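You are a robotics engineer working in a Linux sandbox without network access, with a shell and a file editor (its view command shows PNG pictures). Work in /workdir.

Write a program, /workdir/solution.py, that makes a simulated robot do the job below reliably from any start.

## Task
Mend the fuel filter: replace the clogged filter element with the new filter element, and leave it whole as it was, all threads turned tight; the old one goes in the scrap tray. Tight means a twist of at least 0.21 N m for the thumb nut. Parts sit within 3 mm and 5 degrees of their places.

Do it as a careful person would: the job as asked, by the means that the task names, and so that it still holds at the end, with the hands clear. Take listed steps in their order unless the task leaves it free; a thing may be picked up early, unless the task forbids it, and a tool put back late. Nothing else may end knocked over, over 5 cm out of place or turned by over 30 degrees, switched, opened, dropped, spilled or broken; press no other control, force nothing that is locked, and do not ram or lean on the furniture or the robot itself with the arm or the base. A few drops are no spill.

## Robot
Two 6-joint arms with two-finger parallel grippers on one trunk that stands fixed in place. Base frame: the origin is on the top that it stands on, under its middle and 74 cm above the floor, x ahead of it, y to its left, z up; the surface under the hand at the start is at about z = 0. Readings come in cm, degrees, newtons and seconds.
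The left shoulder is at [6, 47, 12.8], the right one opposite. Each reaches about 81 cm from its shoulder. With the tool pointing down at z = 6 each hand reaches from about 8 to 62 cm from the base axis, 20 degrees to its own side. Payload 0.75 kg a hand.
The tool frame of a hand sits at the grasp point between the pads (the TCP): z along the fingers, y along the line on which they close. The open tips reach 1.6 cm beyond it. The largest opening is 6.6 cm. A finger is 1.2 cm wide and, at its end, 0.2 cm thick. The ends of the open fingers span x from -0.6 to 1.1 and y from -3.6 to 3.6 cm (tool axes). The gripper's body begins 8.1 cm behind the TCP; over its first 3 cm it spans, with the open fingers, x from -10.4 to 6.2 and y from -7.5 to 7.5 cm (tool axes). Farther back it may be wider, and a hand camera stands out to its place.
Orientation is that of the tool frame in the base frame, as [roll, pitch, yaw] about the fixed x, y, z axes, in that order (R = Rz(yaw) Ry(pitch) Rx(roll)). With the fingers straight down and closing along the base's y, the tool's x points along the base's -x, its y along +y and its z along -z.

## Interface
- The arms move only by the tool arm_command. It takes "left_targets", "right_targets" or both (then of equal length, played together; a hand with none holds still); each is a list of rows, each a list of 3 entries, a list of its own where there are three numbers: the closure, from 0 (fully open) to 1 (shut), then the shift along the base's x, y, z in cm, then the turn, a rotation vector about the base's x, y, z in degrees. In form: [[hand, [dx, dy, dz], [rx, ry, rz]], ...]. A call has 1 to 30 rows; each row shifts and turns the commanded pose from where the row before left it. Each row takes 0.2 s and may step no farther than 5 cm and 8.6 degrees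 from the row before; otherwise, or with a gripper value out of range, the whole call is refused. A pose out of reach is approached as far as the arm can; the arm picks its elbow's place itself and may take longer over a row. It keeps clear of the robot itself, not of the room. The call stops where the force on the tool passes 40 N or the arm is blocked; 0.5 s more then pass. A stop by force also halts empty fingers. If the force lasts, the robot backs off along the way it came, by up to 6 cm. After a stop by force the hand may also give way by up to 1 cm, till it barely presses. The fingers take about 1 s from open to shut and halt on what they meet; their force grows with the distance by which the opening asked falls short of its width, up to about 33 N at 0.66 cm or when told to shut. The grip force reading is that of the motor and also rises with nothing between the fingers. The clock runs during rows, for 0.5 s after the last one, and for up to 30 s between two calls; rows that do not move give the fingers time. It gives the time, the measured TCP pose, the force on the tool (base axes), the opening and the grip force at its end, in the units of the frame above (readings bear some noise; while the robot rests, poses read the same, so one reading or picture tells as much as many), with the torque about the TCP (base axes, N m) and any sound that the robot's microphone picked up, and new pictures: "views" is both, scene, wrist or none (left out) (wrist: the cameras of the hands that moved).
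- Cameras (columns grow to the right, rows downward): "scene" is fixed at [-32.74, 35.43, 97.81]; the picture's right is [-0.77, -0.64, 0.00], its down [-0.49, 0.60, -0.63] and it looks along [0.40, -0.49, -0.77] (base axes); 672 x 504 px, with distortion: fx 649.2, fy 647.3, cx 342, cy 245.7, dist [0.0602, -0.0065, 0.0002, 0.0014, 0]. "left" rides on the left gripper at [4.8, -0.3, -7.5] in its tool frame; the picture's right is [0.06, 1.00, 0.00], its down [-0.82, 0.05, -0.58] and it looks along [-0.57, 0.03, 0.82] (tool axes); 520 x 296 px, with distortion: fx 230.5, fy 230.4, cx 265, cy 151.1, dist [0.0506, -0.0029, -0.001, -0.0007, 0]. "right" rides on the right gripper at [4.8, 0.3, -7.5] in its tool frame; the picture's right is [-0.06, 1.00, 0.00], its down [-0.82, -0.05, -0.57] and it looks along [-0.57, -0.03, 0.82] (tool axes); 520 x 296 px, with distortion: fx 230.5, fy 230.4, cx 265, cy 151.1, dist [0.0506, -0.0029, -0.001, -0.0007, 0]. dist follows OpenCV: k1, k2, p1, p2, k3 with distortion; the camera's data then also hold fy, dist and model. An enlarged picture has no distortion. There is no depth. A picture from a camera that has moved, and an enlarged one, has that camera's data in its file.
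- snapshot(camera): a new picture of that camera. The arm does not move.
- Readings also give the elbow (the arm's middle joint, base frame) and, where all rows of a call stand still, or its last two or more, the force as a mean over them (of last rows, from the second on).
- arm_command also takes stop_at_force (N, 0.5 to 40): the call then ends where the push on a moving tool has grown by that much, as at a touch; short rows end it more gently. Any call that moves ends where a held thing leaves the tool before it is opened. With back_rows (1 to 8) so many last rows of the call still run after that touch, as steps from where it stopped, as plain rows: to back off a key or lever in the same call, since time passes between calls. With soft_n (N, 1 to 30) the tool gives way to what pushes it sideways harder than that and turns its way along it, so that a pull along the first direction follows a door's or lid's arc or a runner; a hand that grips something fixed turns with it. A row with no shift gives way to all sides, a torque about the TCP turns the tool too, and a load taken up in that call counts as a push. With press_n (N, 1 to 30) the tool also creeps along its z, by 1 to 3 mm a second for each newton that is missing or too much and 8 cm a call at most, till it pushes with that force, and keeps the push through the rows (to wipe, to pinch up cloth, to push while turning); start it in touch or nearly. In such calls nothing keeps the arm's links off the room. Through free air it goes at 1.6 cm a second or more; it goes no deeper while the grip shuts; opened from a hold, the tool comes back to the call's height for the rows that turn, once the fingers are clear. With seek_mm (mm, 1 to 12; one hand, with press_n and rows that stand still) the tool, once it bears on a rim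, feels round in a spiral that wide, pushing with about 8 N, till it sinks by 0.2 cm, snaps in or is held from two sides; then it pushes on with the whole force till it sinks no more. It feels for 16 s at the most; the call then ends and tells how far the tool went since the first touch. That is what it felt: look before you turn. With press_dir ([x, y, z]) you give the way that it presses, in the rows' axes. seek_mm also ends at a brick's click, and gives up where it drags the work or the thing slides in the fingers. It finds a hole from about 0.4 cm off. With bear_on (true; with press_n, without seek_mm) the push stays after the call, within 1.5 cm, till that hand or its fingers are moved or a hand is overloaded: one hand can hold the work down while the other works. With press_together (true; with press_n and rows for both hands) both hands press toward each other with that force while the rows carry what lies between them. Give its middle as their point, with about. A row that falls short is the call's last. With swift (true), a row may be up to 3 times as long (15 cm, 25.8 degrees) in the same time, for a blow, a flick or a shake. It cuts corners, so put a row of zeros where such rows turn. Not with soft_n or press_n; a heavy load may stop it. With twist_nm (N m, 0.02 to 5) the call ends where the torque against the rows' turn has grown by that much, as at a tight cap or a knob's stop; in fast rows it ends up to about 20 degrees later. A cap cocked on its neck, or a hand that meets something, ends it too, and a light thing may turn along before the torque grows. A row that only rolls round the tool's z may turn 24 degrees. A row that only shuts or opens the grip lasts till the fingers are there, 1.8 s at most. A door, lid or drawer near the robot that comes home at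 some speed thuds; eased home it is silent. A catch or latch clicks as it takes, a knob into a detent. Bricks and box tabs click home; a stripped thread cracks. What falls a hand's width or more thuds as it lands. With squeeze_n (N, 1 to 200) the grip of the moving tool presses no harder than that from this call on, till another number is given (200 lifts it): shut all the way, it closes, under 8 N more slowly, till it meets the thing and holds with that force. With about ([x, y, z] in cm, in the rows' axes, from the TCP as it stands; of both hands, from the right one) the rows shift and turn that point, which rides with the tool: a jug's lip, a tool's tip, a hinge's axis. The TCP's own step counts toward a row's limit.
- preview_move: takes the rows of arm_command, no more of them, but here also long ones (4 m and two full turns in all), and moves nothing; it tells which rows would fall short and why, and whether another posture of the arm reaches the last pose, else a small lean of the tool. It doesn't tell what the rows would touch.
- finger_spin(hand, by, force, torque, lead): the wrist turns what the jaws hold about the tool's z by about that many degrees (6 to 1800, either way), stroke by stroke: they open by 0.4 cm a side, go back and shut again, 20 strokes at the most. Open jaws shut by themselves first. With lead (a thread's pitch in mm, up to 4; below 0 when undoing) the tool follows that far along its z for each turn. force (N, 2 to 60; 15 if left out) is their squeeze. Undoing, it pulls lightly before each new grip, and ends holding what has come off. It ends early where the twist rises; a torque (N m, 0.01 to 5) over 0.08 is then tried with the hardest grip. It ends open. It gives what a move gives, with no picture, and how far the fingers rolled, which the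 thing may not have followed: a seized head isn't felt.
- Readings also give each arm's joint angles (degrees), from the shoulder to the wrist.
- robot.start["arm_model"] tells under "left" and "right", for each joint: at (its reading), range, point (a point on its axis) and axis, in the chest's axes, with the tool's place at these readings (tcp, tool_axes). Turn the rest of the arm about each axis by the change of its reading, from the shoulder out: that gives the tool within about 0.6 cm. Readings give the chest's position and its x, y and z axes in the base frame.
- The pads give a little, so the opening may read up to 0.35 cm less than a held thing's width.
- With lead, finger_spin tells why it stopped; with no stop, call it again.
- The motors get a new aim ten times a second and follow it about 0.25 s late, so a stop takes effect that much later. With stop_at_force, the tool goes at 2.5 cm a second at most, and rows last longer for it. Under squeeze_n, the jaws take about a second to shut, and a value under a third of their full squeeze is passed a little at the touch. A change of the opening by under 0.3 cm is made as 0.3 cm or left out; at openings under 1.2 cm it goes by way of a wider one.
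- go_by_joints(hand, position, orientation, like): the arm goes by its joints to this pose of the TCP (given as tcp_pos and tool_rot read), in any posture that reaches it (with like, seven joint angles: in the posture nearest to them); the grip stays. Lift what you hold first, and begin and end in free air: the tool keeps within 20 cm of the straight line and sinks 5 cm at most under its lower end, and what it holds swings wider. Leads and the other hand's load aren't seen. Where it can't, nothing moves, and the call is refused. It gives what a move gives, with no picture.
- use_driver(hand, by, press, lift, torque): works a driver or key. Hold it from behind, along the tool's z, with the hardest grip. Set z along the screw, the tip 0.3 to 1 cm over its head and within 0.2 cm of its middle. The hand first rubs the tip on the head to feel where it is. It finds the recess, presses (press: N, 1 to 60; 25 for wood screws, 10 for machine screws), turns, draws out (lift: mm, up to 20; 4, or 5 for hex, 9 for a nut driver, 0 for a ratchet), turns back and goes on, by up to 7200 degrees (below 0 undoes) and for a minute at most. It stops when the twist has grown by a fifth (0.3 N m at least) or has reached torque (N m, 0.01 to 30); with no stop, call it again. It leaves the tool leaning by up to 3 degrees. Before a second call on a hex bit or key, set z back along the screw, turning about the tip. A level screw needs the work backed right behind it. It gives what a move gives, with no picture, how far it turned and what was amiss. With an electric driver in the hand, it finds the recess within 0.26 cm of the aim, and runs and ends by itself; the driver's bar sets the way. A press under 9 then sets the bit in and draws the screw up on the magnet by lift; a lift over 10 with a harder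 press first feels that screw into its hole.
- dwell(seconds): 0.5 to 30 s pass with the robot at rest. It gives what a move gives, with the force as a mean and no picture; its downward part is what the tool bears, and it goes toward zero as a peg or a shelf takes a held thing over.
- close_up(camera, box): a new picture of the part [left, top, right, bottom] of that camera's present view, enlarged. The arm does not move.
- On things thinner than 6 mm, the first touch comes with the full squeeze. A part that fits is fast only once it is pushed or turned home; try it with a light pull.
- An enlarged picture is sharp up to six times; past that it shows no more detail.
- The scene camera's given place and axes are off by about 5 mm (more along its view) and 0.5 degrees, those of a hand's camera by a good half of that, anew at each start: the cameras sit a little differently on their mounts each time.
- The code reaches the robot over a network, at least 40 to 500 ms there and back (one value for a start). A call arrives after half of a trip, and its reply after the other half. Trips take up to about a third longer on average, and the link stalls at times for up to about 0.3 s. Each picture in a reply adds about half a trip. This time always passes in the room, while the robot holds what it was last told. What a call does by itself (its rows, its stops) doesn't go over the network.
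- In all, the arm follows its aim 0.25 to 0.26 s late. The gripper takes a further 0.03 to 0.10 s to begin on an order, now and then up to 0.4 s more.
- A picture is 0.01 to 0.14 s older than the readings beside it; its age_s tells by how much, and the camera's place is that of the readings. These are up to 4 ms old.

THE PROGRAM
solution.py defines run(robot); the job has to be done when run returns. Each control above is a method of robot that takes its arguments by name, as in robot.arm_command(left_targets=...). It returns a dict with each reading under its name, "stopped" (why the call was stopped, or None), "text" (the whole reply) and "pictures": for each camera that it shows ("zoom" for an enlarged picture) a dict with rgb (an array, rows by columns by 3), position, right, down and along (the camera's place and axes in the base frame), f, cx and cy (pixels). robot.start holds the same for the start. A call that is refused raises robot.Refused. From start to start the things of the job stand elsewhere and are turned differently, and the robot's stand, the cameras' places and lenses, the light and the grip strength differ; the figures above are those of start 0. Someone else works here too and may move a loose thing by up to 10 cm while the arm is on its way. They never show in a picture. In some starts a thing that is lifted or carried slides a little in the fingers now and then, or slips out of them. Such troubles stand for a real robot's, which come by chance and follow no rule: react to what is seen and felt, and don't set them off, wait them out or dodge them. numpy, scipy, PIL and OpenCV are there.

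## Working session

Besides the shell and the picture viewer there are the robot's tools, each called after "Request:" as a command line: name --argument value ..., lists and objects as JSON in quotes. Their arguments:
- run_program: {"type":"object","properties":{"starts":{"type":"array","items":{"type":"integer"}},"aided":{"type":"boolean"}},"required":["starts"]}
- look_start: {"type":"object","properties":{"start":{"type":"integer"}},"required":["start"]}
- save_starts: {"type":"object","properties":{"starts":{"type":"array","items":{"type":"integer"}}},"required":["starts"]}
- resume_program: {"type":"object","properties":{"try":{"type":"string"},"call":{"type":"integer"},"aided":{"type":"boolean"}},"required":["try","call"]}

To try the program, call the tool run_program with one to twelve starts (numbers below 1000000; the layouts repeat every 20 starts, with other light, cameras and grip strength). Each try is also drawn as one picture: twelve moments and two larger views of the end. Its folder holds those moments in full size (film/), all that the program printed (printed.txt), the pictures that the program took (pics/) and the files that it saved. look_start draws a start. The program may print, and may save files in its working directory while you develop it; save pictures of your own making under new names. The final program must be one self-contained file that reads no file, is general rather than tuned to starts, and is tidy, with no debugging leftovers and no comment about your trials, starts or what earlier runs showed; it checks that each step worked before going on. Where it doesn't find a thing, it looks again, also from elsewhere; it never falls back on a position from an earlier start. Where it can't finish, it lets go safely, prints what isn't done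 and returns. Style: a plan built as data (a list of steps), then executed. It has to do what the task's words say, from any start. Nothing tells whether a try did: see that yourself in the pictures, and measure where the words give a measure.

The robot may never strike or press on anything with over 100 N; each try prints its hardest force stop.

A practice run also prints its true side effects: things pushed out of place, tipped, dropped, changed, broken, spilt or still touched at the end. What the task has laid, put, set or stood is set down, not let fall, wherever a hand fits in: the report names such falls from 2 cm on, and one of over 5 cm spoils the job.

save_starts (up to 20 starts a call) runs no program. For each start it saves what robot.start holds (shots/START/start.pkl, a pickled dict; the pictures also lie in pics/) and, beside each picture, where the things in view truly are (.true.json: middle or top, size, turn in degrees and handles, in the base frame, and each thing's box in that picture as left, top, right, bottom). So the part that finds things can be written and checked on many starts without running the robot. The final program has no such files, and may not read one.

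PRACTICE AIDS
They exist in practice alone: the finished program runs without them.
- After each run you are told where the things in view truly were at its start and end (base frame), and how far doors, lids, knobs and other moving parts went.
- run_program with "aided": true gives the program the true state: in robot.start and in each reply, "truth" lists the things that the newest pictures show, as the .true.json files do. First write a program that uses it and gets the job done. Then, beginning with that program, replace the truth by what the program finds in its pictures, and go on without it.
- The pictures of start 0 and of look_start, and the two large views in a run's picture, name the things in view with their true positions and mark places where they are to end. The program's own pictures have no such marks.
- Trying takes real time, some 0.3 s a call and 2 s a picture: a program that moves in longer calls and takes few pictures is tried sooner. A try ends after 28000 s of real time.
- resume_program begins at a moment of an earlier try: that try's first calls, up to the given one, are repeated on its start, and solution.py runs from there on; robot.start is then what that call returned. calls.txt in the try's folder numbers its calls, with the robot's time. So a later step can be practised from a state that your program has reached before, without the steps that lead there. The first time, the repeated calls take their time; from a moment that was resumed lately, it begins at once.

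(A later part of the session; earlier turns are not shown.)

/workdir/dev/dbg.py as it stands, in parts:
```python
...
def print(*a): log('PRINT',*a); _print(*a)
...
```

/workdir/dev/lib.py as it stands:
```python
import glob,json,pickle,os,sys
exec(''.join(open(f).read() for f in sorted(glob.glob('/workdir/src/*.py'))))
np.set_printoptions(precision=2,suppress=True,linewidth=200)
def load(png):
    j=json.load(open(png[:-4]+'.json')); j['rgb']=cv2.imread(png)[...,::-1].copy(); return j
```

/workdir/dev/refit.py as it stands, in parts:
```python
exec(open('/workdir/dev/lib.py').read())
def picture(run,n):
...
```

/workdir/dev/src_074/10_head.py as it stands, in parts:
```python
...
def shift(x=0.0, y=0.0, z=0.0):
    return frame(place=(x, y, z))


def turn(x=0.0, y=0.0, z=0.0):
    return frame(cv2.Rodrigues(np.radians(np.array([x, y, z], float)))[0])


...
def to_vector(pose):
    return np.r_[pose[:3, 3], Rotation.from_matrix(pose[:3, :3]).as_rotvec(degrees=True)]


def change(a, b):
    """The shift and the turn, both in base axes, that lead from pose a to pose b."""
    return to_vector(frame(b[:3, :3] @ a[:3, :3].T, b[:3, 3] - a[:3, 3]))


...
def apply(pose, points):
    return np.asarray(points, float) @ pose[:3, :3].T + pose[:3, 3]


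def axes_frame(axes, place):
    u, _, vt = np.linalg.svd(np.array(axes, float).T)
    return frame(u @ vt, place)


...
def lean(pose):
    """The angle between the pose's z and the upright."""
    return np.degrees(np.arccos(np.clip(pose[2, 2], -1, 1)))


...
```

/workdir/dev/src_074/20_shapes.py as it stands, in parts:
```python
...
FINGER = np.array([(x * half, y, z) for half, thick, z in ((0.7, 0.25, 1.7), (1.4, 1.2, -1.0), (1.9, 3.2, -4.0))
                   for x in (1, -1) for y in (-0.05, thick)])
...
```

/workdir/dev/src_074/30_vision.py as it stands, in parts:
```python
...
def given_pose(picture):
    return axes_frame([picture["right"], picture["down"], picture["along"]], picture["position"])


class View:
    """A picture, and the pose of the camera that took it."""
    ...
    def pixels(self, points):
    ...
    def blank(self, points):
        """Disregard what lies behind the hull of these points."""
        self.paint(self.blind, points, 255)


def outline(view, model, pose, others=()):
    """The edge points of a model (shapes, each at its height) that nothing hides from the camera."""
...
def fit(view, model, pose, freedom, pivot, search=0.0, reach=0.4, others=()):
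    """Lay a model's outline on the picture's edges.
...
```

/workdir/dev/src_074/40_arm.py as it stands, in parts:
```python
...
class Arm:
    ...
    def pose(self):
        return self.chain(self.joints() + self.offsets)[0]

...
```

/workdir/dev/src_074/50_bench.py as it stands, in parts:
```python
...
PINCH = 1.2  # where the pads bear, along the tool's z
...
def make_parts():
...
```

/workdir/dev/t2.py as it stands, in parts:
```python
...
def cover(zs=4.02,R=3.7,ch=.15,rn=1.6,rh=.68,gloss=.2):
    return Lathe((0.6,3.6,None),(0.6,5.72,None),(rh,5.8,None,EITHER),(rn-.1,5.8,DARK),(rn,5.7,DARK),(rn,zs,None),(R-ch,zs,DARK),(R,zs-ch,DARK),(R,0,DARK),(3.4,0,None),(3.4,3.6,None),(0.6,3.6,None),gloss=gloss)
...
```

View /workdir/pics/m.png

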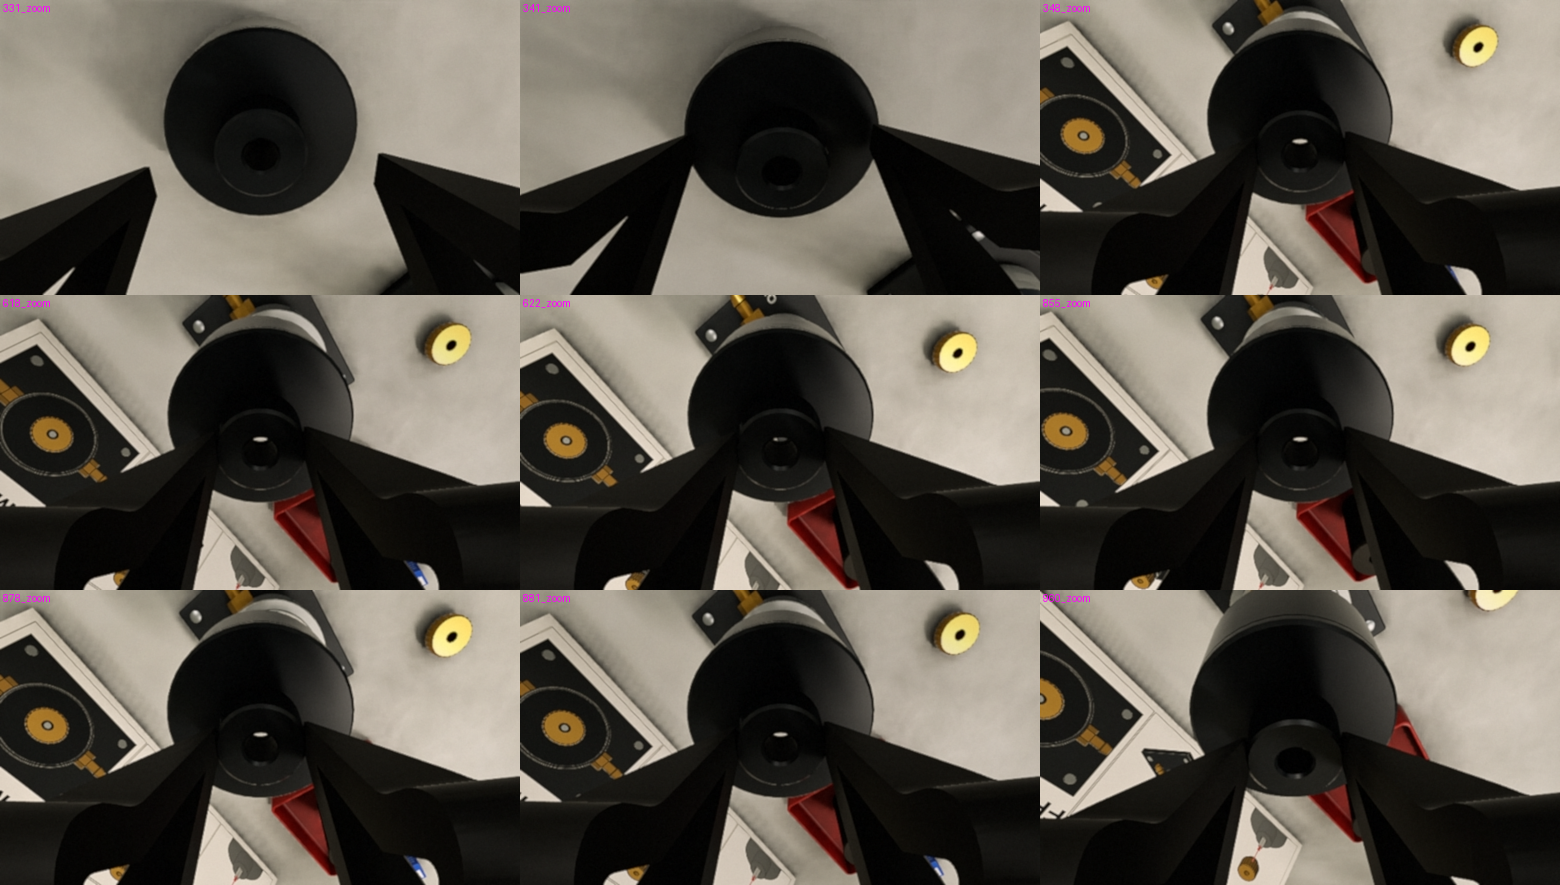

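```bash
cd /workdir && cat > dev/t40.py <<'EOF'
exec(open('/workdir/dev/lib.py').read())
parts=make_parts(); cover=parts['cover']
D='/workdir/runs/075_start7017/pics/'
mount=axes_frame([[-0.06,1,0],[-0.82,-0.05,-0.57],[-0.57,-0.03,0.82]],[4.8,0.3,-7.5])
outs=[]
for n in (348,618,881,960):
    pic=load(D+f'{n}_zoom.png')
    view=View(pic,given_pose(pic)); tool=view.pose@inv(mount)
    for side in (1,-1): view.blank(apply(tool,(FINGER+(0,1.55,0))*(1,side,1)))
    print(n,'tool lean',180-lean(tool))
    hold=cover.upright.hold; pads=inv(hold)@shift(z=PINCH)
    row=[]
    for sw in (0,-12,12,-24,24,-36,36):
        f=fit(view,[(cover.shape,0)],tool@hold@pads@turn(y=sw)@inv(pads),(0.4,0.1,0.4,1,5,1),pads,search=1.0)
        v=to_vector(inv(hold@pads)@inv(tool)@f.pose@pads)
        print('   ',sw,round(f.support,2),f.count,v, 'lean in world',round(lean(f.pose),1))
        if sw in (0,-24,24):
            im=pic['rgb'][...,::-1].copy()
            for p in view.pixels(apply(f.pose,outline(view,[(cover.shape,0)],f.pose)[:,:3])): cv2.circle(im,tuple(p.round().astype(int).tolist()),1,(0,255,0),-1)
            cv2.putText(im,f'{n} {sw} {f.support:.2f}',(5,15),0,0.5,(255,0,255))
            row.append(im)
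    outs.append(np.hstack(row))
cv2.imwrite('/workdir/pics/m.png',np.vstack(outs))
EOF
python3 dev/t40.py
```

```text
348 tool lean 4.531708787821572
    0 0.31 33 [ 0.01  0.05  0.23 -0.07 -0.09  0.04] lean in world 4.6
    -12 0.29 34 [ 0.1   0.03  0.39 -0.09 -8.68 -0.02] lean in world 12.8
    12 0.37 41 [-0.17 -0.1   0.69  0.59 11.6  -0.12] lean in world 8.3
    -24 0.38 45 [  0.39   0.07   0.82   0.21 -21.68   0.04] lean in world 25.7
    24 0.26 28 [-0.79  0.05  0.62 -0.13 19.2   0.1 ] lean in world 15.5
    -36 0.33 39 [  0.74   0.05   0.18  -0.11 -29.53  -0.03] lean in world 33.5
    36 0.28 25 [-0.15 -0.03  0.01 -0.01 40.61  0.  ] lean in world 36.8
618 tool lean 4.4009487311741395
    0 0.33 36 [-0.07  0.08  0.49  0.06 -3.51  0.08] lean in world 7.5
    -12 0.32 38 [  0.05   0.03   0.39  -0.17 -10.35  -0.02] lean in world 14.1
    12 0.37 38 [ 0.09 -0.04  0.13  0.44 12.61  0.01] lean in world 9.6
    -24 0.36 43 [  0.47   0.07   0.47   0.17 -25.73   0.04] lean in world 29.3
    24 0.3 29 [-0.59 -0.08  0.21  0.32 22.72 -0.17] lean in world 19.5
    -36 0.29 35 [  0.69   0.04   0.85  -0.14 -32.52  -0.05] lean in world 36.1
    36 0.29 25 [-0.06 -0.03 -0.21 -0.05 39.23  0.02] lean in world 35.8
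881 tool lean 4.330305520221572
    0 0.33 37 [-0.02  0.09  0.46 -0.02 -6.24  0.09] lean in world 10.1
    -12 0.29 34 [  0.07   0.04   0.32  -0.07 -10.48  -0.01] lean in world 14.2
    12 0.36 40 [-0.15 -0.09  0.47  0.68 11.56 -0.13] lean in world 8.6
    -24 0.32 37 [  0.25   0.04   0.54  -0.48 -18.62  -0.1 ] lean in world 22.3
    24 0.23 22 [-0.5  -0.16  0.12  0.49 23.29 -0.22] lean in world 19.9
    -36 0.26 31 [  0.66   0.03   0.38  -0.18 -30.06  -0.06] lean in world 33.7
    36 0.3 26 [-0.03 -0.1  -0.32  0.3  40.17 -0.1 ] lean in world 36.7
960 tool lean 15.763865943562905
    0 0.38 42 [ 0.14  0.07  0.25 -0.09 -3.69  0.05] lean in world 19.4
    -12 0.44 51 [  0.44   0.05   0.39  -0.08 -17.37  -0.01] lean in world 33.1
    12 0.42 43 [-0.43  0.06 -0.6   0.11 13.01  0.04] lean in world 3.0
    -24 0.37 44 [  0.54   0.02   0.39  -0.37 -21.24  -0.08] lean in world 37.0
    24 0.34 33 [-0.38  0.04  0.78 -0.18 21.07  0.16] lean in world 5.4
    -36 0.19 21 [  0.26  -0.04   0.44  -0.09 -36.09  -0.03] lean in world 51.8
    36 0.29 27 [-0.18 -0.15  0.6   0.24 31.71 -0.15] lean in world 16.0
```

View /workdir/pics/m.png

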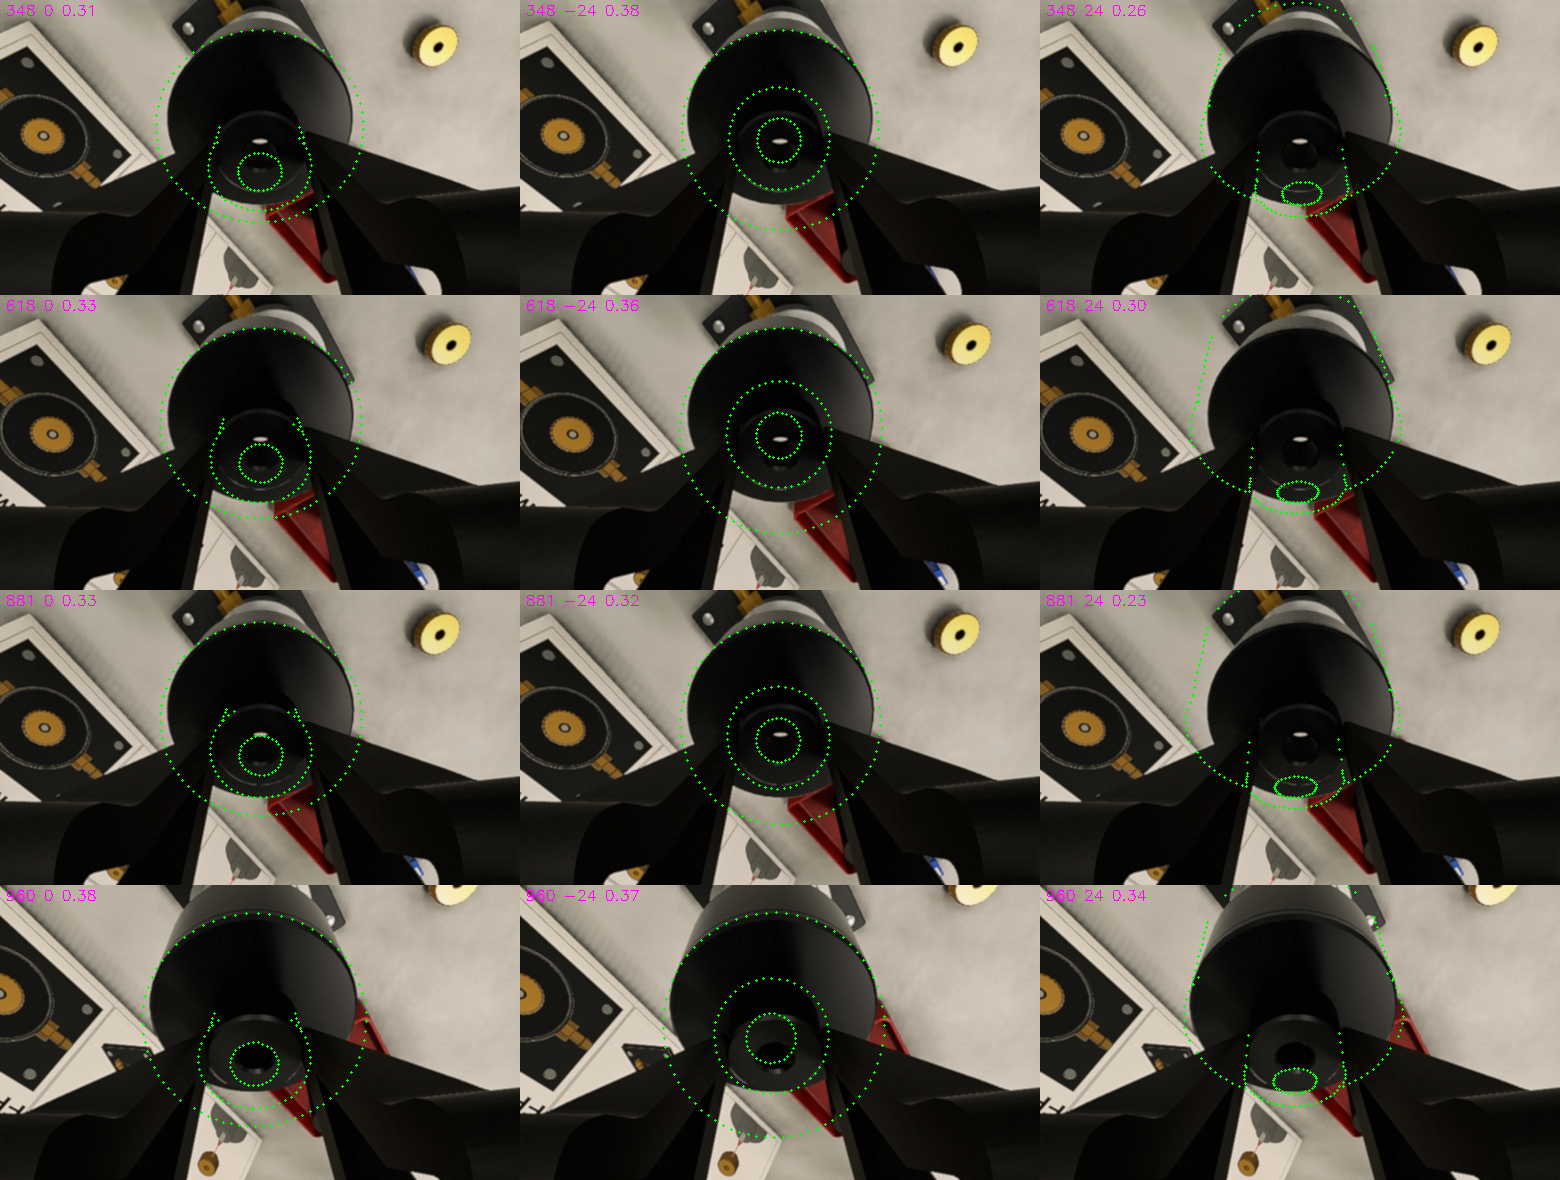

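```bash
cd /workdir && cat > dev/t40.py <<'EOF'
exec(open('/workdir/dev/lib.py').read())
parts=make_parts(); cover=parts['cover']
D='/workdir/runs/075_start7017/pics/'
mount=axes_frame([[-0.06,1,0],[-0.82,-0.05,-0.57],[-0.57,-0.03,0.82]],[4.8,0.3,-7.5])
outs=[]
for n in (348,618,881,960):
    pic=load(D+f'{n}_zoom.png')
    view=View(pic,given_pose(pic)); tool=view.pose@inv(mount)
    for side in (1,-1): view.blank(apply(tool,(FINGER+(0,1.55,0))*(1,side,1)))
    print(n,'tool lean',180-lean(tool))
    hold=cover.upright.hold; pads=inv(hold)@shift(z=PINCH)
    res=[]
    for sw,dz in product((0,-12,12,-24,24),(0,0.6,1.2,1.8)):
        f=fit(view,[(cover.shape,0)],tool@hold@pads@shift(z=dz)@turn(y=sw)@inv(pads),(0.4,0.1,0.4,1,5,1),pads,search=1.0)
        v=to_vector(inv(hold@pads)@inv(tool)@f.pose@pads)
        res.append((f.support,sw,dz,f,v))
    res.sort(key=lambda r:-r[0])
    row=[]
    for k,(s,sw,dz,f,v) in enumerate(res[:6]):
        print('   ',sw,dz,round(f.support,2),f.count,v, 'lean in world',round(lean(f.pose),1))
        if k<3:
            im=pic['rgb'][...,::-1].copy()
            for p in view.pixels(apply(f.pose,outline(view,[(cover.shape,0)],f.pose)[:,:3])): cv2.circle(im,tuple(p.round().astype(int).tolist()),1,(0,255,0),-1)
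            cv2.putText(im,f'{n} {sw} {dz} {f.support:.2f}',(5,15),0,0.5,(255,0,255))
            row.append(im)
    outs.append(np.hstack(row))
cv2.imwrite('/workdir/pics/m.png',np.vstack(outs))
EOF
python3 dev/t40.py
```

```text
348 tool lean 4.531708787821572
    0 1.2 0.82 96 [-0.14  0.06  1.64  0.    0.47  0.08] lean in world 4.1
    0 1.8 0.79 93 [-0.14  0.06  1.64  0.01  0.44  0.08] lean in world 4.2
    -12 1.8 0.78 93 [-0.13  0.07  1.66  0.17 -0.07  0.1 ] lean in world 4.7
    12 1.8 0.69 87 [-0.21  0.07  1.79 -0.66  8.39  0.59] lean in world 4.8
    -12 1.2 0.56 71 [-0.    0.06  1.51  0.07 -8.23  0.11] lean in world 12.3
    -24 0.6 0.45 53 [  0.2    0.05   1.17   0.06 -16.19   0.01] lean in world 20.2
618 tool lean 4.4009487311741395
    0 1.8 0.75 103 [-0.22  0.07  1.56 -0.2   0.34  0.15] lean in world 4.0
    0 1.2 0.74 102 [-0.22  0.07  1.55 -0.22  0.37  0.11] lean in world 4.0
    -12 1.8 0.58 74 [-0.1   0.08  1.47  0.03 -7.36  0.08] lean in world 11.2
    -12 1.2 0.57 73 [-0.09  0.08  1.45  0.06 -7.72  0.08] lean in world 11.5
    -24 0.6 0.5 59 [  0.12   0.06   1.09  -0.14 -16.29  -0.04] lean in world 19.9
    12 1.8 0.47 61 [-0.33  0.07  1.88 -0.21 11.13  0.01] lean in world 8.0
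881 tool lean 4.330305520221572
    -12 1.8 0.83 96 [-0.2   0.08  1.51  0.08  0.25  0.1 ] lean in world 4.2
    0 1.2 0.71 97 [-0.21  0.07  1.49 -0.18  0.75  0.17] lean in world 3.6
    0 1.8 0.71 97 [-0.21  0.07  1.49 -0.18  0.71  0.21] lean in world 3.7
    12 1.8 0.55 71 [-0.29  0.07  1.73 -0.56  9.39  0.38] lean in world 6.1
    -12 1.2 0.52 66 [-0.06  0.07  1.37  0.02 -8.46  0.09] lean in world 12.3
    -24 0.6 0.46 54 [  0.14   0.06   1.05  -0.06 -16.21  -0.02] lean in world 19.9
960 tool lean 15.763865943562905
    12 0.6 0.79 92 [-0.05  0.06  1.47  0.09 12.92 -0.09] lean in world 3.0
    12 1.2 0.77 90 [-0.05  0.06  1.47  0.1  12.91 -0.1 ] lean in world 3.1
    12 1.8 0.76 89 [-0.05  0.06  1.48  0.11 12.89 -0.16] lean in world 3.1
    24 1.8 0.75 88 [-0.05  0.06  1.47  0.1  12.97 -0.13] lean in world 3.0
    0 0.6 0.55 73 [-0.    0.06  1.27  0.24  4.03 -0.03] lean in world 11.8
    0 1.2 0.55 71 [-0.03  0.06  1.36  0.06  6.65  0.02] lean in world 9.1
```

View /workdir/pics/m.png

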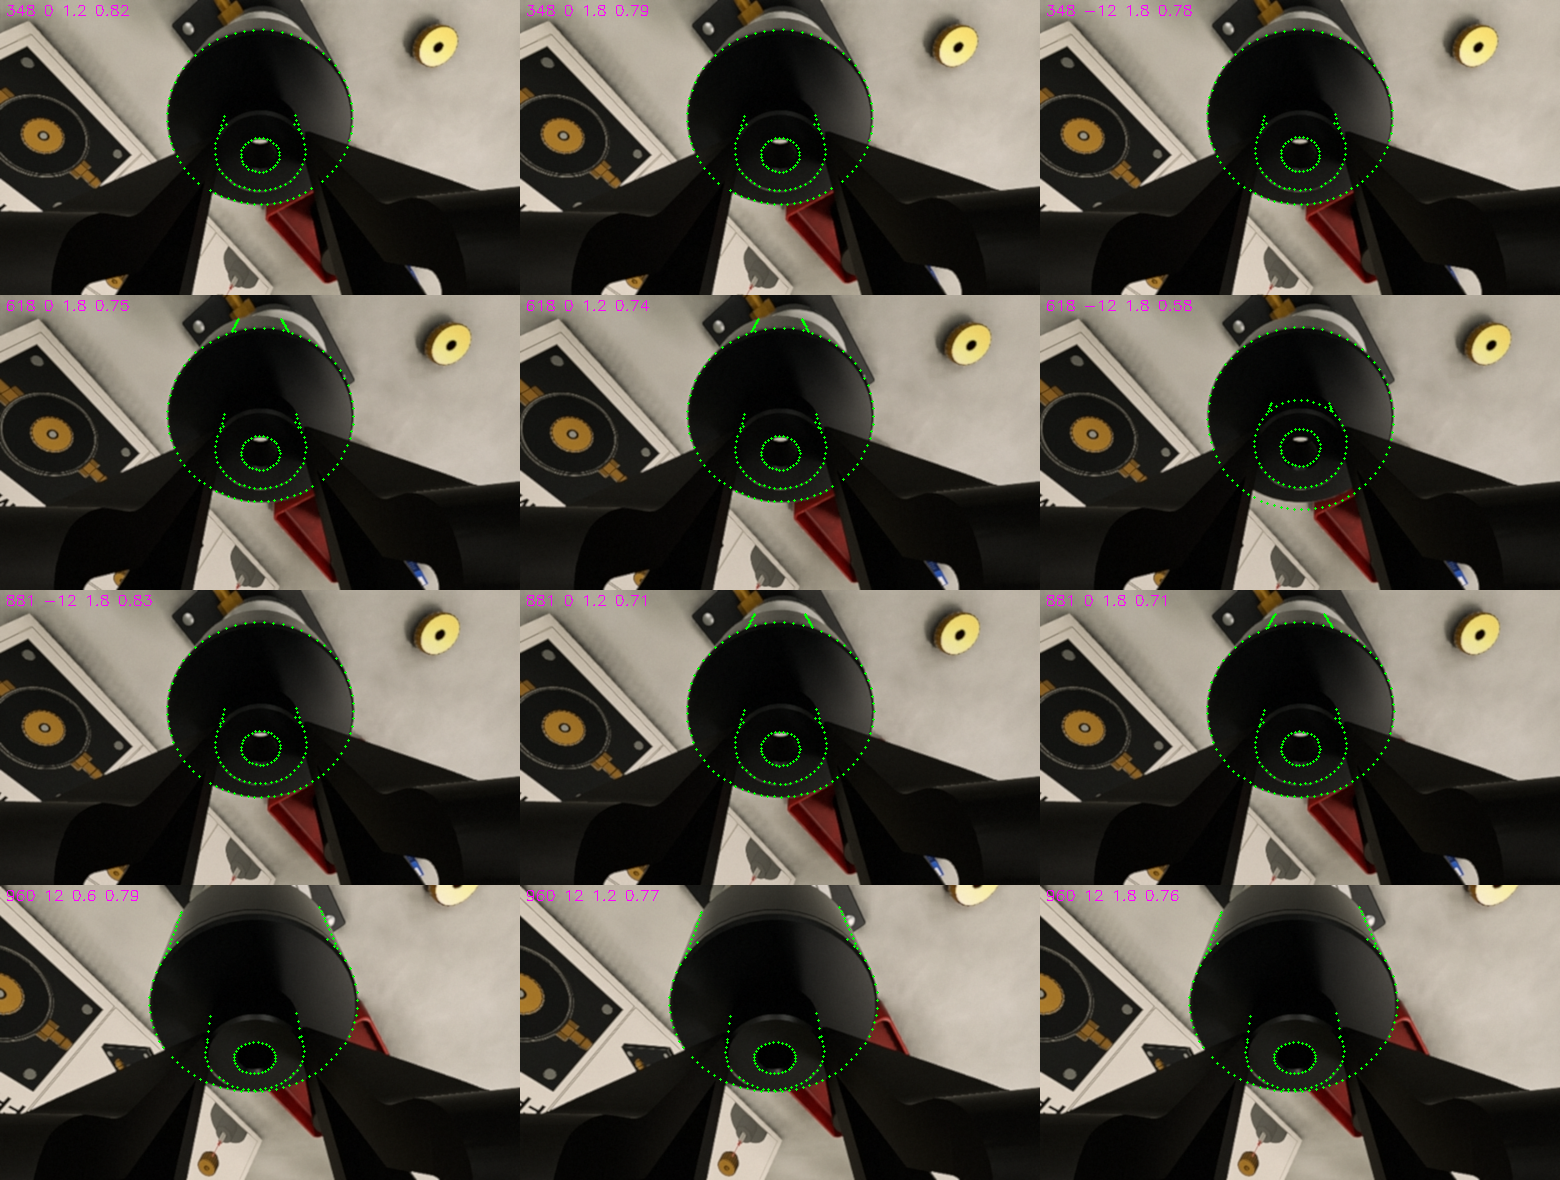

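```bash
cd /workdir && cat dev/dbg.py; ls runs | tail -60 | tr '\n' ' '; ls runs/076_start7017 runs/076_start7017/* | head -40; du -sh runs
```

```text
import time as _time, pickle as _pickle, os as _os, io as _io
_LOG=open('log.txt','a'); np.set_printoptions(precision=2,suppress=True,linewidth=220)
_L={}
_print=print
def log(*a): _print(f"[{_L['link'].reply['clock']:.0f}s #{_L.get('n',0)}]" if 'link' in _L else '',*[round(float(x),2) if isinstance(x,(float,np.floating)) else x for x in a],file=_LOG,flush=True)
def print(*a): log('PRINT',*a); _print(*a)
_call=Link.call
def _c(self,name,**k):
    _L['link']=self; _L['n']=_L.get('n',0)+1
    try: r=_call(self,name,**k)
    except Trouble: _L['n']-=1; raise
    if r.get('stopped'): log('STOPPED',name,r['stopped'])
    for key in r:
        if 'sound' in key or 'heard' in key: log('SOUND',key,r[key])
    if 'reach' in r['text'] or 'would meet' in r['text']: log('TEXT',[l for l in r['text'].split('\n') if 'reach' in l or 'would meet' in l])
    if name in('close_up','snapshot'): _L['pic']=_L['n']; _L['npic']=_L.get('npic',0)+1
    return r
Link.call=_c
_View=View.__init__
def _vi(self,*a): _View(self,*a); self.n=_L.get('pic',0); self.truth=_L['link'].reply.get('truth') if 'link' in _L else None
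View.__init__=_vi
_fit=fit
def _shapes(): return {id(v):k for k,v in globals().items() if isinstance(v,(Lathe,Flat))}
def fit(view,model,pose,freedom,pivot,search=0.0,reach=0.4,others=()):
    f=_fit(view,model,pose,freedom,pivot,search,reach,others)
    _L['fit']=f; _L['d']=change(pose@pivot,f.pose@pivot); _L.setdefault('fits',[]).append((round(float(f.support),2),_L['d'].round(2).tolist()))
    if _L.get('nosave'): return f
    _os.makedirs('fits',exist_ok=True); _L['k']=_L.get('k',0)+1; name=f"fits/{view.n:03d}_{_L['k']:03d}"
    im=np.ascontiguousarray(view.rgb[...,::-1]); rows=outline(view,model,f.pose,others)
    if len(rows):
        px,n=in_picture(view,rows,f.pose); off,cl=nearest_edges(view,px,n,rows[:,9],2.0); ok=view.shows(px)
        for p,o,c in zip(px[ok],off[ok],cl[ok]): cv2.circle(im,(int(round(p[0])),int(round(p[1]))),1,(0,255,0) if c>.15 and abs(o)<1.3 else (0,0,255),-1)
    cv2.putText(im,f'{name[5:]} {f.support:.2f} {f.count}',(80,12),0,.4,(255,0,255)); cv2.imwrite(name+'.jpg',im)
    names=_shapes()
    _pickle.dump(dict(pic=view.n,cam=view.pose,K=view.matrix,dist=view.distortion,blind=np.packbits(view.blind>0),model=[(names.get(id(s),'F'),z) for s,z in model],pose=pose,freedom=freedom,pivot=pivot,search=search,reach=reach,
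        others=[(names.get(id(s)),p) for s,p in others],out=f.pose,support=f.support,truth=view.truth),open(name+'.pkl','wb'))
    return f
def truth(name):
    for t in _L['link'].reply.get('truth',[]):
        if t['name']==name: return t
_NAMES={'thumb nut':'thumb nut','cover':'filter cover','clogged element':'clogged filter element','new element':'new filter element'}
def _tr(part):
    t=truth(_NAMES[part.name])
    return 'true -' if not t else f"true {t['centre']} tilt {t.get('tilt')} yaw {t.get('yaw')}"
def _ps(part,pose): return f"{part.middle(pose)} lean {lean(pose):.0f} to {bearing(pose[:3,2]):.0f}"
def _wrap(cls,name,after=None,before=None):
    f=getattr(cls,name)
    def g(self,*a,**k):
        if before: before(self,*a,**k)
        r=f(self,*a,**k)
        if after: after(self,r,*a,**k)
        return r
    setattr(cls,name,g)
_seen={}
def _watch(self,r,name,**k):
    if 'truth' in r and name in('snapshot','close_up'):
        for t in r['truth']:
            c=np.array(t.get('centre',t.get('top'))); o=_seen.get(t['name']); _seen[t['name']]=c
            if o is not None and norm(c-o)>.25 and t['name'] not in [_NAMES[h.part.name] for h in _L['job'].hands if h.part]: log('   TRUTH moved',t['name'],o,'->',c,'tilt',t.get('tilt'))
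_wrap(Link,'call',_watch)
def _job(self,r,robot):
    _L['job']=self; _L['link']=self.scene.link
    for t in robot.start.get('truth',[]): _seen[t['name']]=np.array(t.get('centre',t.get('top')))
_wrap(Job,'__init__',_job)
def _globals(): return {k:v for k,v in globals().items() if isinstance(v,(Lathe,Flat)) or (isinstance(v,type) and k in('Job','Bench','Table','Part','Hand','Arm','Camera','Link','Thread','Grip')) or k.endswith('_PIECES')}
def save_state(job):
    ids={id(v):k for k,v in _globals().items()}; ids[id(job.scene.link.robot)]='robot'
    class P(_pickle.Pickler):
        def persistent_id(s,o): return ids.get(id(o))
    P(open(f"state_{_L.get('n',0)}.pkl",'wb')).dump(job)
def restore(robot,path):
    Bench.rear=1
    G=dict(_globals(),robot=robot)
    class U(_pickle.Unpickler):
        def persistent_load(s,k): return G[k]
    job=U(open(path,'rb')).load(); job.scene.link.reply.update(robot.start); _L['job']=job; _L['link']=job.scene.link; _L['n']=int(path.split('_')[-1][:-4])
    for h in job.hands: h.arm.__dict__.setdefault("given_mount",h.arm.mount); h.__dict__.setdefault("barred",[]); h.arm.__dict__.setdefault("hemmed_in",False)
    for k,p in make_parts().items():
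        q=job.bench.parts[k]; q.leans,q.perches,q.grips,q.upright,q.makeshifts=p.leans,p.perches,p.grips,p.upright,p.makeshifts
    return job
_co=carry_out
def carry_out(job,step):
    log('=====',step.title)
    try: save_state(job)
    except Exception as e: log('no state',e)
    return _co(job,step)
def _fs(): return f"sup {_L['fit'].support:.2f} d {_L['d']}"
_wrap(Calibration,'add_filter',lambda s,r,v,f: log('  cal filter',round(f.support,2),f.count,'state',s.state,'misfit',abs(s.misfit(s.state)[21:]).max()))
_wrap(Calibration,'add_fingers',lambda s,r,v,f: log('  cal fingers',_fs()))
_wrap(Hand,'calibrate',lambda s,r: log(' calibrated',s.arm.side,s.filter[:3,3],yaw_of(s.filter),'true',(truth('filter cover') or {}).get('centre')))
_wrap(Hand,'measure',lambda s,r,p,d: log('  measure',p.name,d,r,max(_L['fits'][-2:]),_ps(p,p.pose),_tr(p)))
_wrap(Hand,'measure_hold',lambda s,r: log('  hold',s.part.name,[f[0] for f in _L['fits'][-3:]],'d',change(s.grip.hold@inv(s.grip.hold)@shift(z=PINCH),s.hold@inv(s.grip.hold)@shift(z=PINCH)),_ps(s.part,s.arm.pose()@s.hold),_tr(s.part)))
_wrap(Hand,'seated',lambda s,r,p: log('  seated',p.name,r,_L['fits'][-2:],_tr(p)))
_wrap(Hand,'travel',lambda s,r,g: log('  travel',s.arm.side,g[:3,3],'tilt',round(180-lean(g)),'j6',round(s.arm.joints()[5]),'err',change(g,s.arm.pose())))
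_wrap(Hand,'settle',lambda s,r,g,w=0: log('  settle',change(g,s.arm.pose()),'F',s.arm.value('contact_force')))
_wrap(Hand,'shut_on',lambda s,r,p,h: log(' closed',p.name,s.arm.value('width'),s.arm.value('grip_force')))
_wrap(Hand,'release',lambda s,r,st: log(' released',r.name,st,_ps(r,r.pose)))
def _nm(s,r,part,goals,suits,*u): log(' next move',part.name,r[0].arm.side,'grip tilt',r[1].tilt,'w',r[1].width,'to',_ps(part,r[2]),'goal' if any(r[2] is g for g in goals) else 'STOP',f"cpu {_time.process_time()-_L['t0']:.1f}")
_wrap(Job,'next_move',_nm,lambda *a:_L.update(t0=_time.process_time()))
def _lo(s,g,*a,**k): _L['lo']=(g,[])
def _lo2(s,r,g,*a,**k):
    R=np.array(_L.pop('lo')[1]); log('  advance ->',r,'n',len(R),'end',R[-1,:3],'Fz',R[:,5].round().astype(int).tolist(),'Fxy',R[-1,3:5])
_wrap(Hand,'advance',_lo2,_lo)
def _fo(s,r,*a,**k):
    if 'lo' in _L: _L['lo'][1].append(np.r_[change(_L['lo'][0],s.pose())[:3],s.value('contact_force')])
_wrap(Arm,'follow',_fo)
def _ro(s,r,angle,*a,**k):
    if s.closure==1: log('  roll',round(angle),'j6',round(s.joints()[5]),s.pose()[:3,3],'lean',np.degrees(s.pose()[:2,2]),'F',s.value('contact_force'),'Mz',float(s.value('moment')[2]),'w',s.value('width'))
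_wrap(Arm,'roll',_ro)
_wrap(Thread,'comes_off',lambda s,r: log('  comes off',r,s.arm.pose()[2,3]))
_wrap(Job,'find_tray',lambda s,r,*a: log(' tray',s.bench.tray[:3,3],yaw_of(s.bench.tray),[(truth('scrap') or {}).get(k) for k in('top','yaw')]))
def _map(s,r):
    cv2.imwrite('table.png',cv2.resize(s.bench.table.bare[::-1,::-1]*255,None,fx=2,fy=2,interpolation=0))
_wrap(Job,'map_table',_map)
_ma=matches
def matches(view,pieces,postures,*a,**k):
    r=_ma(view,pieces,postures,*a,**k)
    if len(a)<2: log('  matches',[(round(float(m.score),2),m.pose[:2,3].round(1).tolist()) for m in r[:3]])
    return r
_ju=judge
def judge(views,part,guess,*a):
    _L['nosave']=True; r=_ju(views,part,guess,*a); _L['nosave']=False; _L.setdefault('ju',[]).append((r.score,guess,r.pose,[f[0] for f in _L['fits'][-3:]],(views,part,guess,*a))); return r
def _ins(s,r,p,n):
    J=sorted(_L.pop('ju',[]),key=lambda j:-j[0]); shown=[]
    for j in J:
        if len(shown)<3 and all(lean(inv(j[2])@o)>30 for o in shown):
            shown.append(j[2]); log('   judge',_ps(p,j[2]),'score',j[0],j[3])
    if J: _ju(*J[0][4])
    if J: _pickle.dump(dict(views=[(v.n,v.pose,np.packbits(v.blind>0)) for v in J[0][4][0]],part=p.name,near=n,perched=J[0][4][3],filter=s.filter,truth=truth(_NAMES[p.name]),known=s.bench.pieces(),best=J[0][2]),open(f"inspect_{_L['n']}.pkl",'wb'))
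    log(' inspected',p.name,n,r,_ps(p,p.pose) if r else '',_tr(p))
_wrap(Hand,'inspect',_ins)

PLAN[:]=[st._replace(action=getattr(Job,st.action.__name__)) for st in PLAN]
066_start3119 066_start3120 066_start3123 066_start3126 066_start3128 067_start3112 068_start6000 068_start6001 068_start6002 068_start6003 068_start6004 068_start6005 068_start6006 068_start6007 068_start6008 068_start6009 069_start6010 069_start6011 069_start6012 069_start6013 069_start6014 069_start6015 069_start6016 069_start6017 069_start6018 069_start6019 070_start6012 071_start6012 072_start6012 073_start3121 073_start3122 073_start3124 073_start3127 073_start3129 073_start3130 073_start3131 073_start3132 073_start3133 073_start3139 074_start7000 074_start7001 074_start7002 074_start7003 074_start7004 074_start7005 074_start7006 074_start7007 074_start7008 074_start7009 075_start7010 075_start7011 075_start7012 075_start7013 075_start7014 075_start7015 075_start7016 075_start7017 075_start7018 075_start7019 076_start7017 runs/076_start7017/calls.txt
runs/076_start7017/film.png
runs/076_start7017/inspect_38.pkl
runs/076_start7017/log.txt
runs/076_start7017/printed.txt
runs/076_start7017/solution.py
runs/076_start7017/state_0.pkl
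runs/076_start7017/state_121.pkl
runs/076_start7017/state_135.pkl
runs/076_start7017/state_16.pkl
runs/076_start7017/state_171.pkl
runs/076_start7017/state_225.pkl
runs/076_start7017/state_23.pkl
runs/076_start7017/state_27.pkl
runs/076_start7017/state_289.pkl
runs/076_start7017/state_346.pkl
runs/076_start7017/state_38.pkl
runs/076_start7017/state_393.pkl
runs/076_start7017/state_487.pkl
runs/076_start7017/state_491.pkl
runs/076_start7017/table.png

runs/076_start7017:
calls.txt
film
film.png
fits
inspect_38.pkl
log.txt
pics
printed.txt
solution.py
state_0.pkl
state_121.pkl
state_135.pkl
state_16.pkl
state_171.pkl
state_225.pkl
state_23.pkl
state_27.pkl
15G	runs
```

```bash
cd /workdir && cat > dev/t41.py <<'EOF'
exec(open('/workdir/dev/lib.py').read())
import re
FREE=(0.4,0.1,0.4,1.0,5,1.0)
NAMES={'NUT':'thumb nut','COVER':'filter cover','NEW_ELEMENT':'new filter element','OLD_ELEMENT':'clogged filter element'}
def picture(run,n):
    # n-th call in dbg numbering -> picture file
    return None
items=[]
for run in sorted(glob.glob('/workdir/runs/0[4-7]*')):
    if not os.path.isdir(run+'/fits'): continue
    groups={}
    for p in sorted(glob.glob(run+'/fits/*.pkl')):
        d=pickle.load(open(p,'rb'))
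        if tuple(d['freedom'])==FREE: groups.setdefault(d['pic'],[]).append((p,d))
    for n,g in groups.items(): items.append((run,n,g[0][0],g[0][1],len(g)))
print(len(items))
pickle.dump(items,open('/workdir/dev/holds.pkl','wb'))
for it in items[-5:]: print(it[:3],it[4],it[3]['model'],it[3]['K'].ravel())
EOF
time python3 dev/t41.py; ls runs/076_start7017/pics | head -60 | tr '\n' ' '; grep -l "pic" dev/*.py | head -30
```

```text
641
('/workdir/runs/076_start7017', 200, '/workdir/runs/076_start7017/fits/200_035.pkl') 3 [('OLD_ELEMENT', 0)] [337.4   0.  257.5   0.  337.4 216.4   0.    0.    1. ]
('/workdir/runs/076_start7017', 248, '/workdir/runs/076_start7017/fits/248_046.pkl') 3 [('NEW_ELEMENT', 0)] [325.3   0.  259.5   0.  325.3 189.9   0.    0.    1. ]
('/workdir/runs/076_start7017', 310, '/workdir/runs/076_start7017/fits/310_057.pkl') 3 [('COVER', 0)] [296.7   0.  258.9   0.  296.7 190.3   0.    0.    1. ]
('/workdir/runs/076_start7017', 367, '/workdir/runs/076_start7017/fits/367_068.pkl') 3 [('NUT', 0)] [479.    0.  256.6   0.  479.  197.9   0.    0.    1. ]
('/workdir/runs/076_start7017', 385, '/workdir/runs/076_start7017/fits/385_071.pkl') 3 [('NUT', 0)] [485.3   0.  255.6   0.  485.3 181.8   0.    0.    1. ]
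000_left.json 000_left.png 000_right.json 000_right.png 000_scene.json 000_scene.png 004_scene.json 004_scene.png 009_right.json 009_right.png 011_zoom.json 011_zoom.png 012_zoom.json 012_zoom.png 015_zoom.json 015_zoom.png 018_zoom.json 018_zoom.png 020_zoom.json 020_zoom.png 021_zoom.json 021_zoom.png 024_right.json 024_right.png 028_right.json 028_right.png 031_right.json 031_right.png 034_scene.json 034_scene.png 037_right.json 037_right.png 041_scene.json 041_scene.png 044_right.json 044_right.png 046_zoom.json 046_zoom.png 049_zoom.json 049_zoom.png 051_zoom.json 051_zoom.png 153_zoom.json 153_zoom.png 165_zoom.json 165_zoom.png 189_zoom.json 189_zoom.png 204_zoom.json 204_zoom.png 206_right.json 206_right.png 208_right.json 208_right.png 235_zoom.json 235_zoom.png 259_right.json 259_right.png 261_right.json 261_right.png dev/cal.py
dev/clean_039.py
dev/clean_046.py
dev/clean_058.py
dev/clean_065.py
dev/clean_068.py
dev/clean_074.py
dev/dbg.py
dev/err.py
dev/exp11.py
dev/exp4.py
dev/exp6.py
dev/feas.py
dev/geo.py
dev/geo2.py
dev/lay.py
dev/lib.py
dev/lib0.py
dev/maps.py
dev/mock.py
dev/pole.py
dev/refit.py
dev/res9.py
dev/t1.py
dev/t13.py
dev/t19.py
dev/t2.py
dev/t20.py
dev/t3.py
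dev/t4.py
real	0m5.985s
user	0m1.120s
sys	0m0.291s
```

```bash
cd /workdir && cat > dev/t42.py <<'EOF'
exec(open('/workdir/dev/lib.py').read())
from multiprocessing import Pool
cv2.setNumThreads(1)
FREE=(0.4,0.1,0.4,1.0,5,1.0)
NAMES={'NUT':'thumb nut','COVER':'filter cover','NEW_ELEMENT':'new filter element','OLD_ELEMENT':'clogged filter element'}
items=pickle.load(open('/workdir/dev/holds.pkl','rb'))
def one(it):
    run,n,p,d,k=it
    c=[]
    for j in glob.glob(run+'/pics/*_zoom.json'):
        J=json.load(open(j))
        if abs(J['f']-d['K'][0,0])<1e-6 and abs(J['cx']-d['K'][0,2])<1e-6 and abs(J['cy']-d['K'][1,2])<1e-6: c.append((norm(np.array(J['position'])-d['cam'][:3,3])+abs(int(os.path.basename(j).split('_')[0])-n)*0.02,j))
    if not c: return None
    png=min(c)[1][:-5]+'.png'
    if not os.path.exists(png): return None
    pic=load(png); view=View(pic,d['cam']); view.blind=(np.unpackbits(d['blind'])[:view.blind.size].reshape(view.blind.shape)*255).astype(np.uint8)
    name=d['model'][0][0]; shape=globals()[name]; pose,pads=d['pose'],d['pivot']
    res={}
    for slid,sw in product((0,-1.2,1.2),(0,-12,12)):
        f=fit(view,[(shape,0)],shift(z=slid)@pose@pads@turn(y=sw)@inv(pads),FREE,pads,search=1.0)
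        res[slid,sw]=(f.support,f.count,f.pose)
    t=[t for t in (d['truth'] or []) if t['name']==NAMES[name]]
    return dict(png=png,name=name,pose=pose,pads=pads,res=res,truth=t[0] if t else None,n=len(c))
with Pool(2) as P: R=[r for r in P.map(one,items,8) if r]
pickle.dump(R,open('/workdir/dev/holds_res.pkl','wb')); print(len(R))
EOF
time OMP_NUM_THREADS=1 OPENBLAS_NUM_THREADS=1 python3 dev/t42.py
cat > dev/t43.py <<'EOF'
exec(open('/workdir/dev/lib.py').read())
R=pickle.load(open('/workdir/dev/holds_res.pkl','rb'))
for r in R:
    res=r['res']; shape=globals()[r['name']]; c=shift(z=shape.height/2)
    old=max([k for k in res if k[0]==0],key=lambda k:res[k][0]-0.1*bool(k[1]))
    new=max(res,key=lambda k:res[k][0]-0.1*np.count_nonzero(k))
    P=lambda k: res[k][2] if res[k][0]>0.4 else r['pose']
    a,b=P(old),P(new)
    if norm(change(a@c,b@c)[:3])>0.15 or res[new][0]<0.5:
        t=np.array(r['truth']['centre']) if r['truth'] and 'centre' in r['truth'] else None
        print(r['png'][14:],r['name'],'old',old,round(res[old][0],2),'new',new,round(res[new][0],2),'d',change(r['pose']@c,b@c)[:3], 'err old',None if t is None else (a@c)[:3,3]-t,'new',None if t is None else (b@c)[:3,3]-t)
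EOF
python3 dev/t43.py | cut -c1-230
```

```text
641
043_start40/pics/150_zoom.png NUT old (0, 0) 0.48 new (0, 0) 0.48 d [-0.06  0.22 -0.01] err old [-0.46  0.29 -0.35] new [-0.46  0.29 -0.35]
043_start79/pics/151_zoom.png NUT old (0, 0) 0.49 new (0, 0) 0.49 d [-0.    0.02  0.05] err old [ 0.91 -0.31  0.02] new [ 0.91 -0.31  0.02]
044_start99/pics/139_zoom.png NUT old (0, 0) 0.47 new (0, 0) 0.47 d [ 0.   -0.07 -0.03] err old [ 0.8  -0.28 -0.01] new [ 0.8  -0.28 -0.01]
049_start3008/pics/153_zoom.png NUT old (0, 0) 0.46 new (0, 0) 0.46 d [-0.03  0.13 -0.07] err old [-0.73  0.32 -0.16] new [-0.73  0.32 -0.16]
050_start3033/pics/142_zoom.png NUT old (0, 0) 0.47 new (0, 0) 0.47 d [-0.06  0.2  -0.16] err old [-0.47  0.18 -0.1 ] new [-0.47  0.18 -0.1 ]
053_start0/pics/132_zoom.png NUT old (0, 0) 0.43 new (0, 0) 0.43 d [-0.1   0.14  0.  ] err old [-0.53  0.22 -0.08] new [-0.53  0.22 -0.08]
053_start1/pics/255_zoom.png NUT old (0, -12) 0.4 new (1.2, -12) 0.61 d [-0.12 -0.3   0.8 ] err old [ 0.03  0.2  -0.2 ] new [-0.09 -0.1   0.6 ]
054_start0/pics/344_zoom.png NUT old (0, -12) 0.39 new (0, -12) 0.39 d [0. 0. 0.] err old [-0.52 -0.02 -0.15] new [-0.52 -0.02 -0.15]
054_start0/pics/387_zoom.png NUT old (0, 0) 0.19 new (0, 0) 0.19 d [0. 0. 0.] err old [-0.06  0.11  0.16] new [-0.06  0.11  0.16]
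054_start1/pics/309_zoom.png NUT old (0, 0) 0.36 new (1.2, 0) 0.5 d [ 0.11 -0.07  0.74] err old [-0.15  0.24 -0.24] new [-0.05  0.17  0.5 ]
054_start1/pics/357_zoom.png NUT old (0, 0) 0.38 new (1.2, 0) 0.49 d [-0.15  0.5   1.33] err old [ 0.08 -0.07 -0.23] new [-0.07  0.43  1.1 ]
054_start1/pics/411_zoom.png NUT old (0, 0) 0.29 new (1.2, 0) 0.52 d [0.48 0.05 1.71] err old [-0.62  0.04 -0.26] new [-0.14  0.09  1.45]
057_start3020/pics/148_zoom.png NUT old (0, 0) 0.46 new (0, 0) 0.46 d [-0.04  0.06  0.1 ] err old [-0.45  0.14 -0.07] new [-0.45  0.14 -0.07]
057_start3024/pics/425_zoom.png NUT old (0, 0) 0.8 new (1.2, 0) 0.93 d [-0.02 -0.1   0.52] err old [-0.22  0.13 -0.17] new [-0.25 -0.07  0.12]
057_start3024/pics/440_zoom.png NUT old (0, 0) 0.8 new (1.2, 0) 0.93 d [-0.03 -0.2   0.3 ] err old [-0.17  0.11 -0.12] new [-0.2  -0.08  0.16]
057_start3024/pics/440_zoom.png NUT old (0, 0) 0.8 new (1.2, 0) 0.93 d [-0.03 -0.19  0.28] err old [-0.16  0.14 -0.28] new [-0.18 -0.05 -0.01]
061_start3100/pics/143_zoom.png NUT old (0, 0) 0.42 new (0, 0) 0.42 d [-0.04  0.22 -0.05] err old [-0.46  0.4  -0.26] new [-0.46  0.4  -0.26]
062_start3103/pics/322_zoom.png OLD_ELEMENT old (0, 0) 0.58 new (1.2, 0) 0.7 d [0.07 0.01 0.07] err old [ 0.33 -0.23  0.08] new [ 0.17 -0.38  0.67]
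066_start3113/pics/153_zoom.png NUT old (0, 0) 0.43 new (0, 0) 0.43 d [-0.01  0.05 -0.04] err old [-0.43  0.12  0.02] new [-0.43  0.12  0.02]
076_start7017/pics/411_zoom.png NUT old (0, -12) 0.82 new (1.2, 0) 0.93 d [0.11 0.03 0.66] err old [-1.21  0.29 -0.43] new [-0.81  0.45  0.11]
076_start7017/pics/430_zoom.png NUT old (0, 0) 0.85 new (1.2, 0) 0.96 d [0.41 0.18 0.71] err old [-0.84  0.51  0.03] new [-0.69  0.56  0.26]
real	1m31.366s
user	2m48.635s
sys	0m9.353s
```

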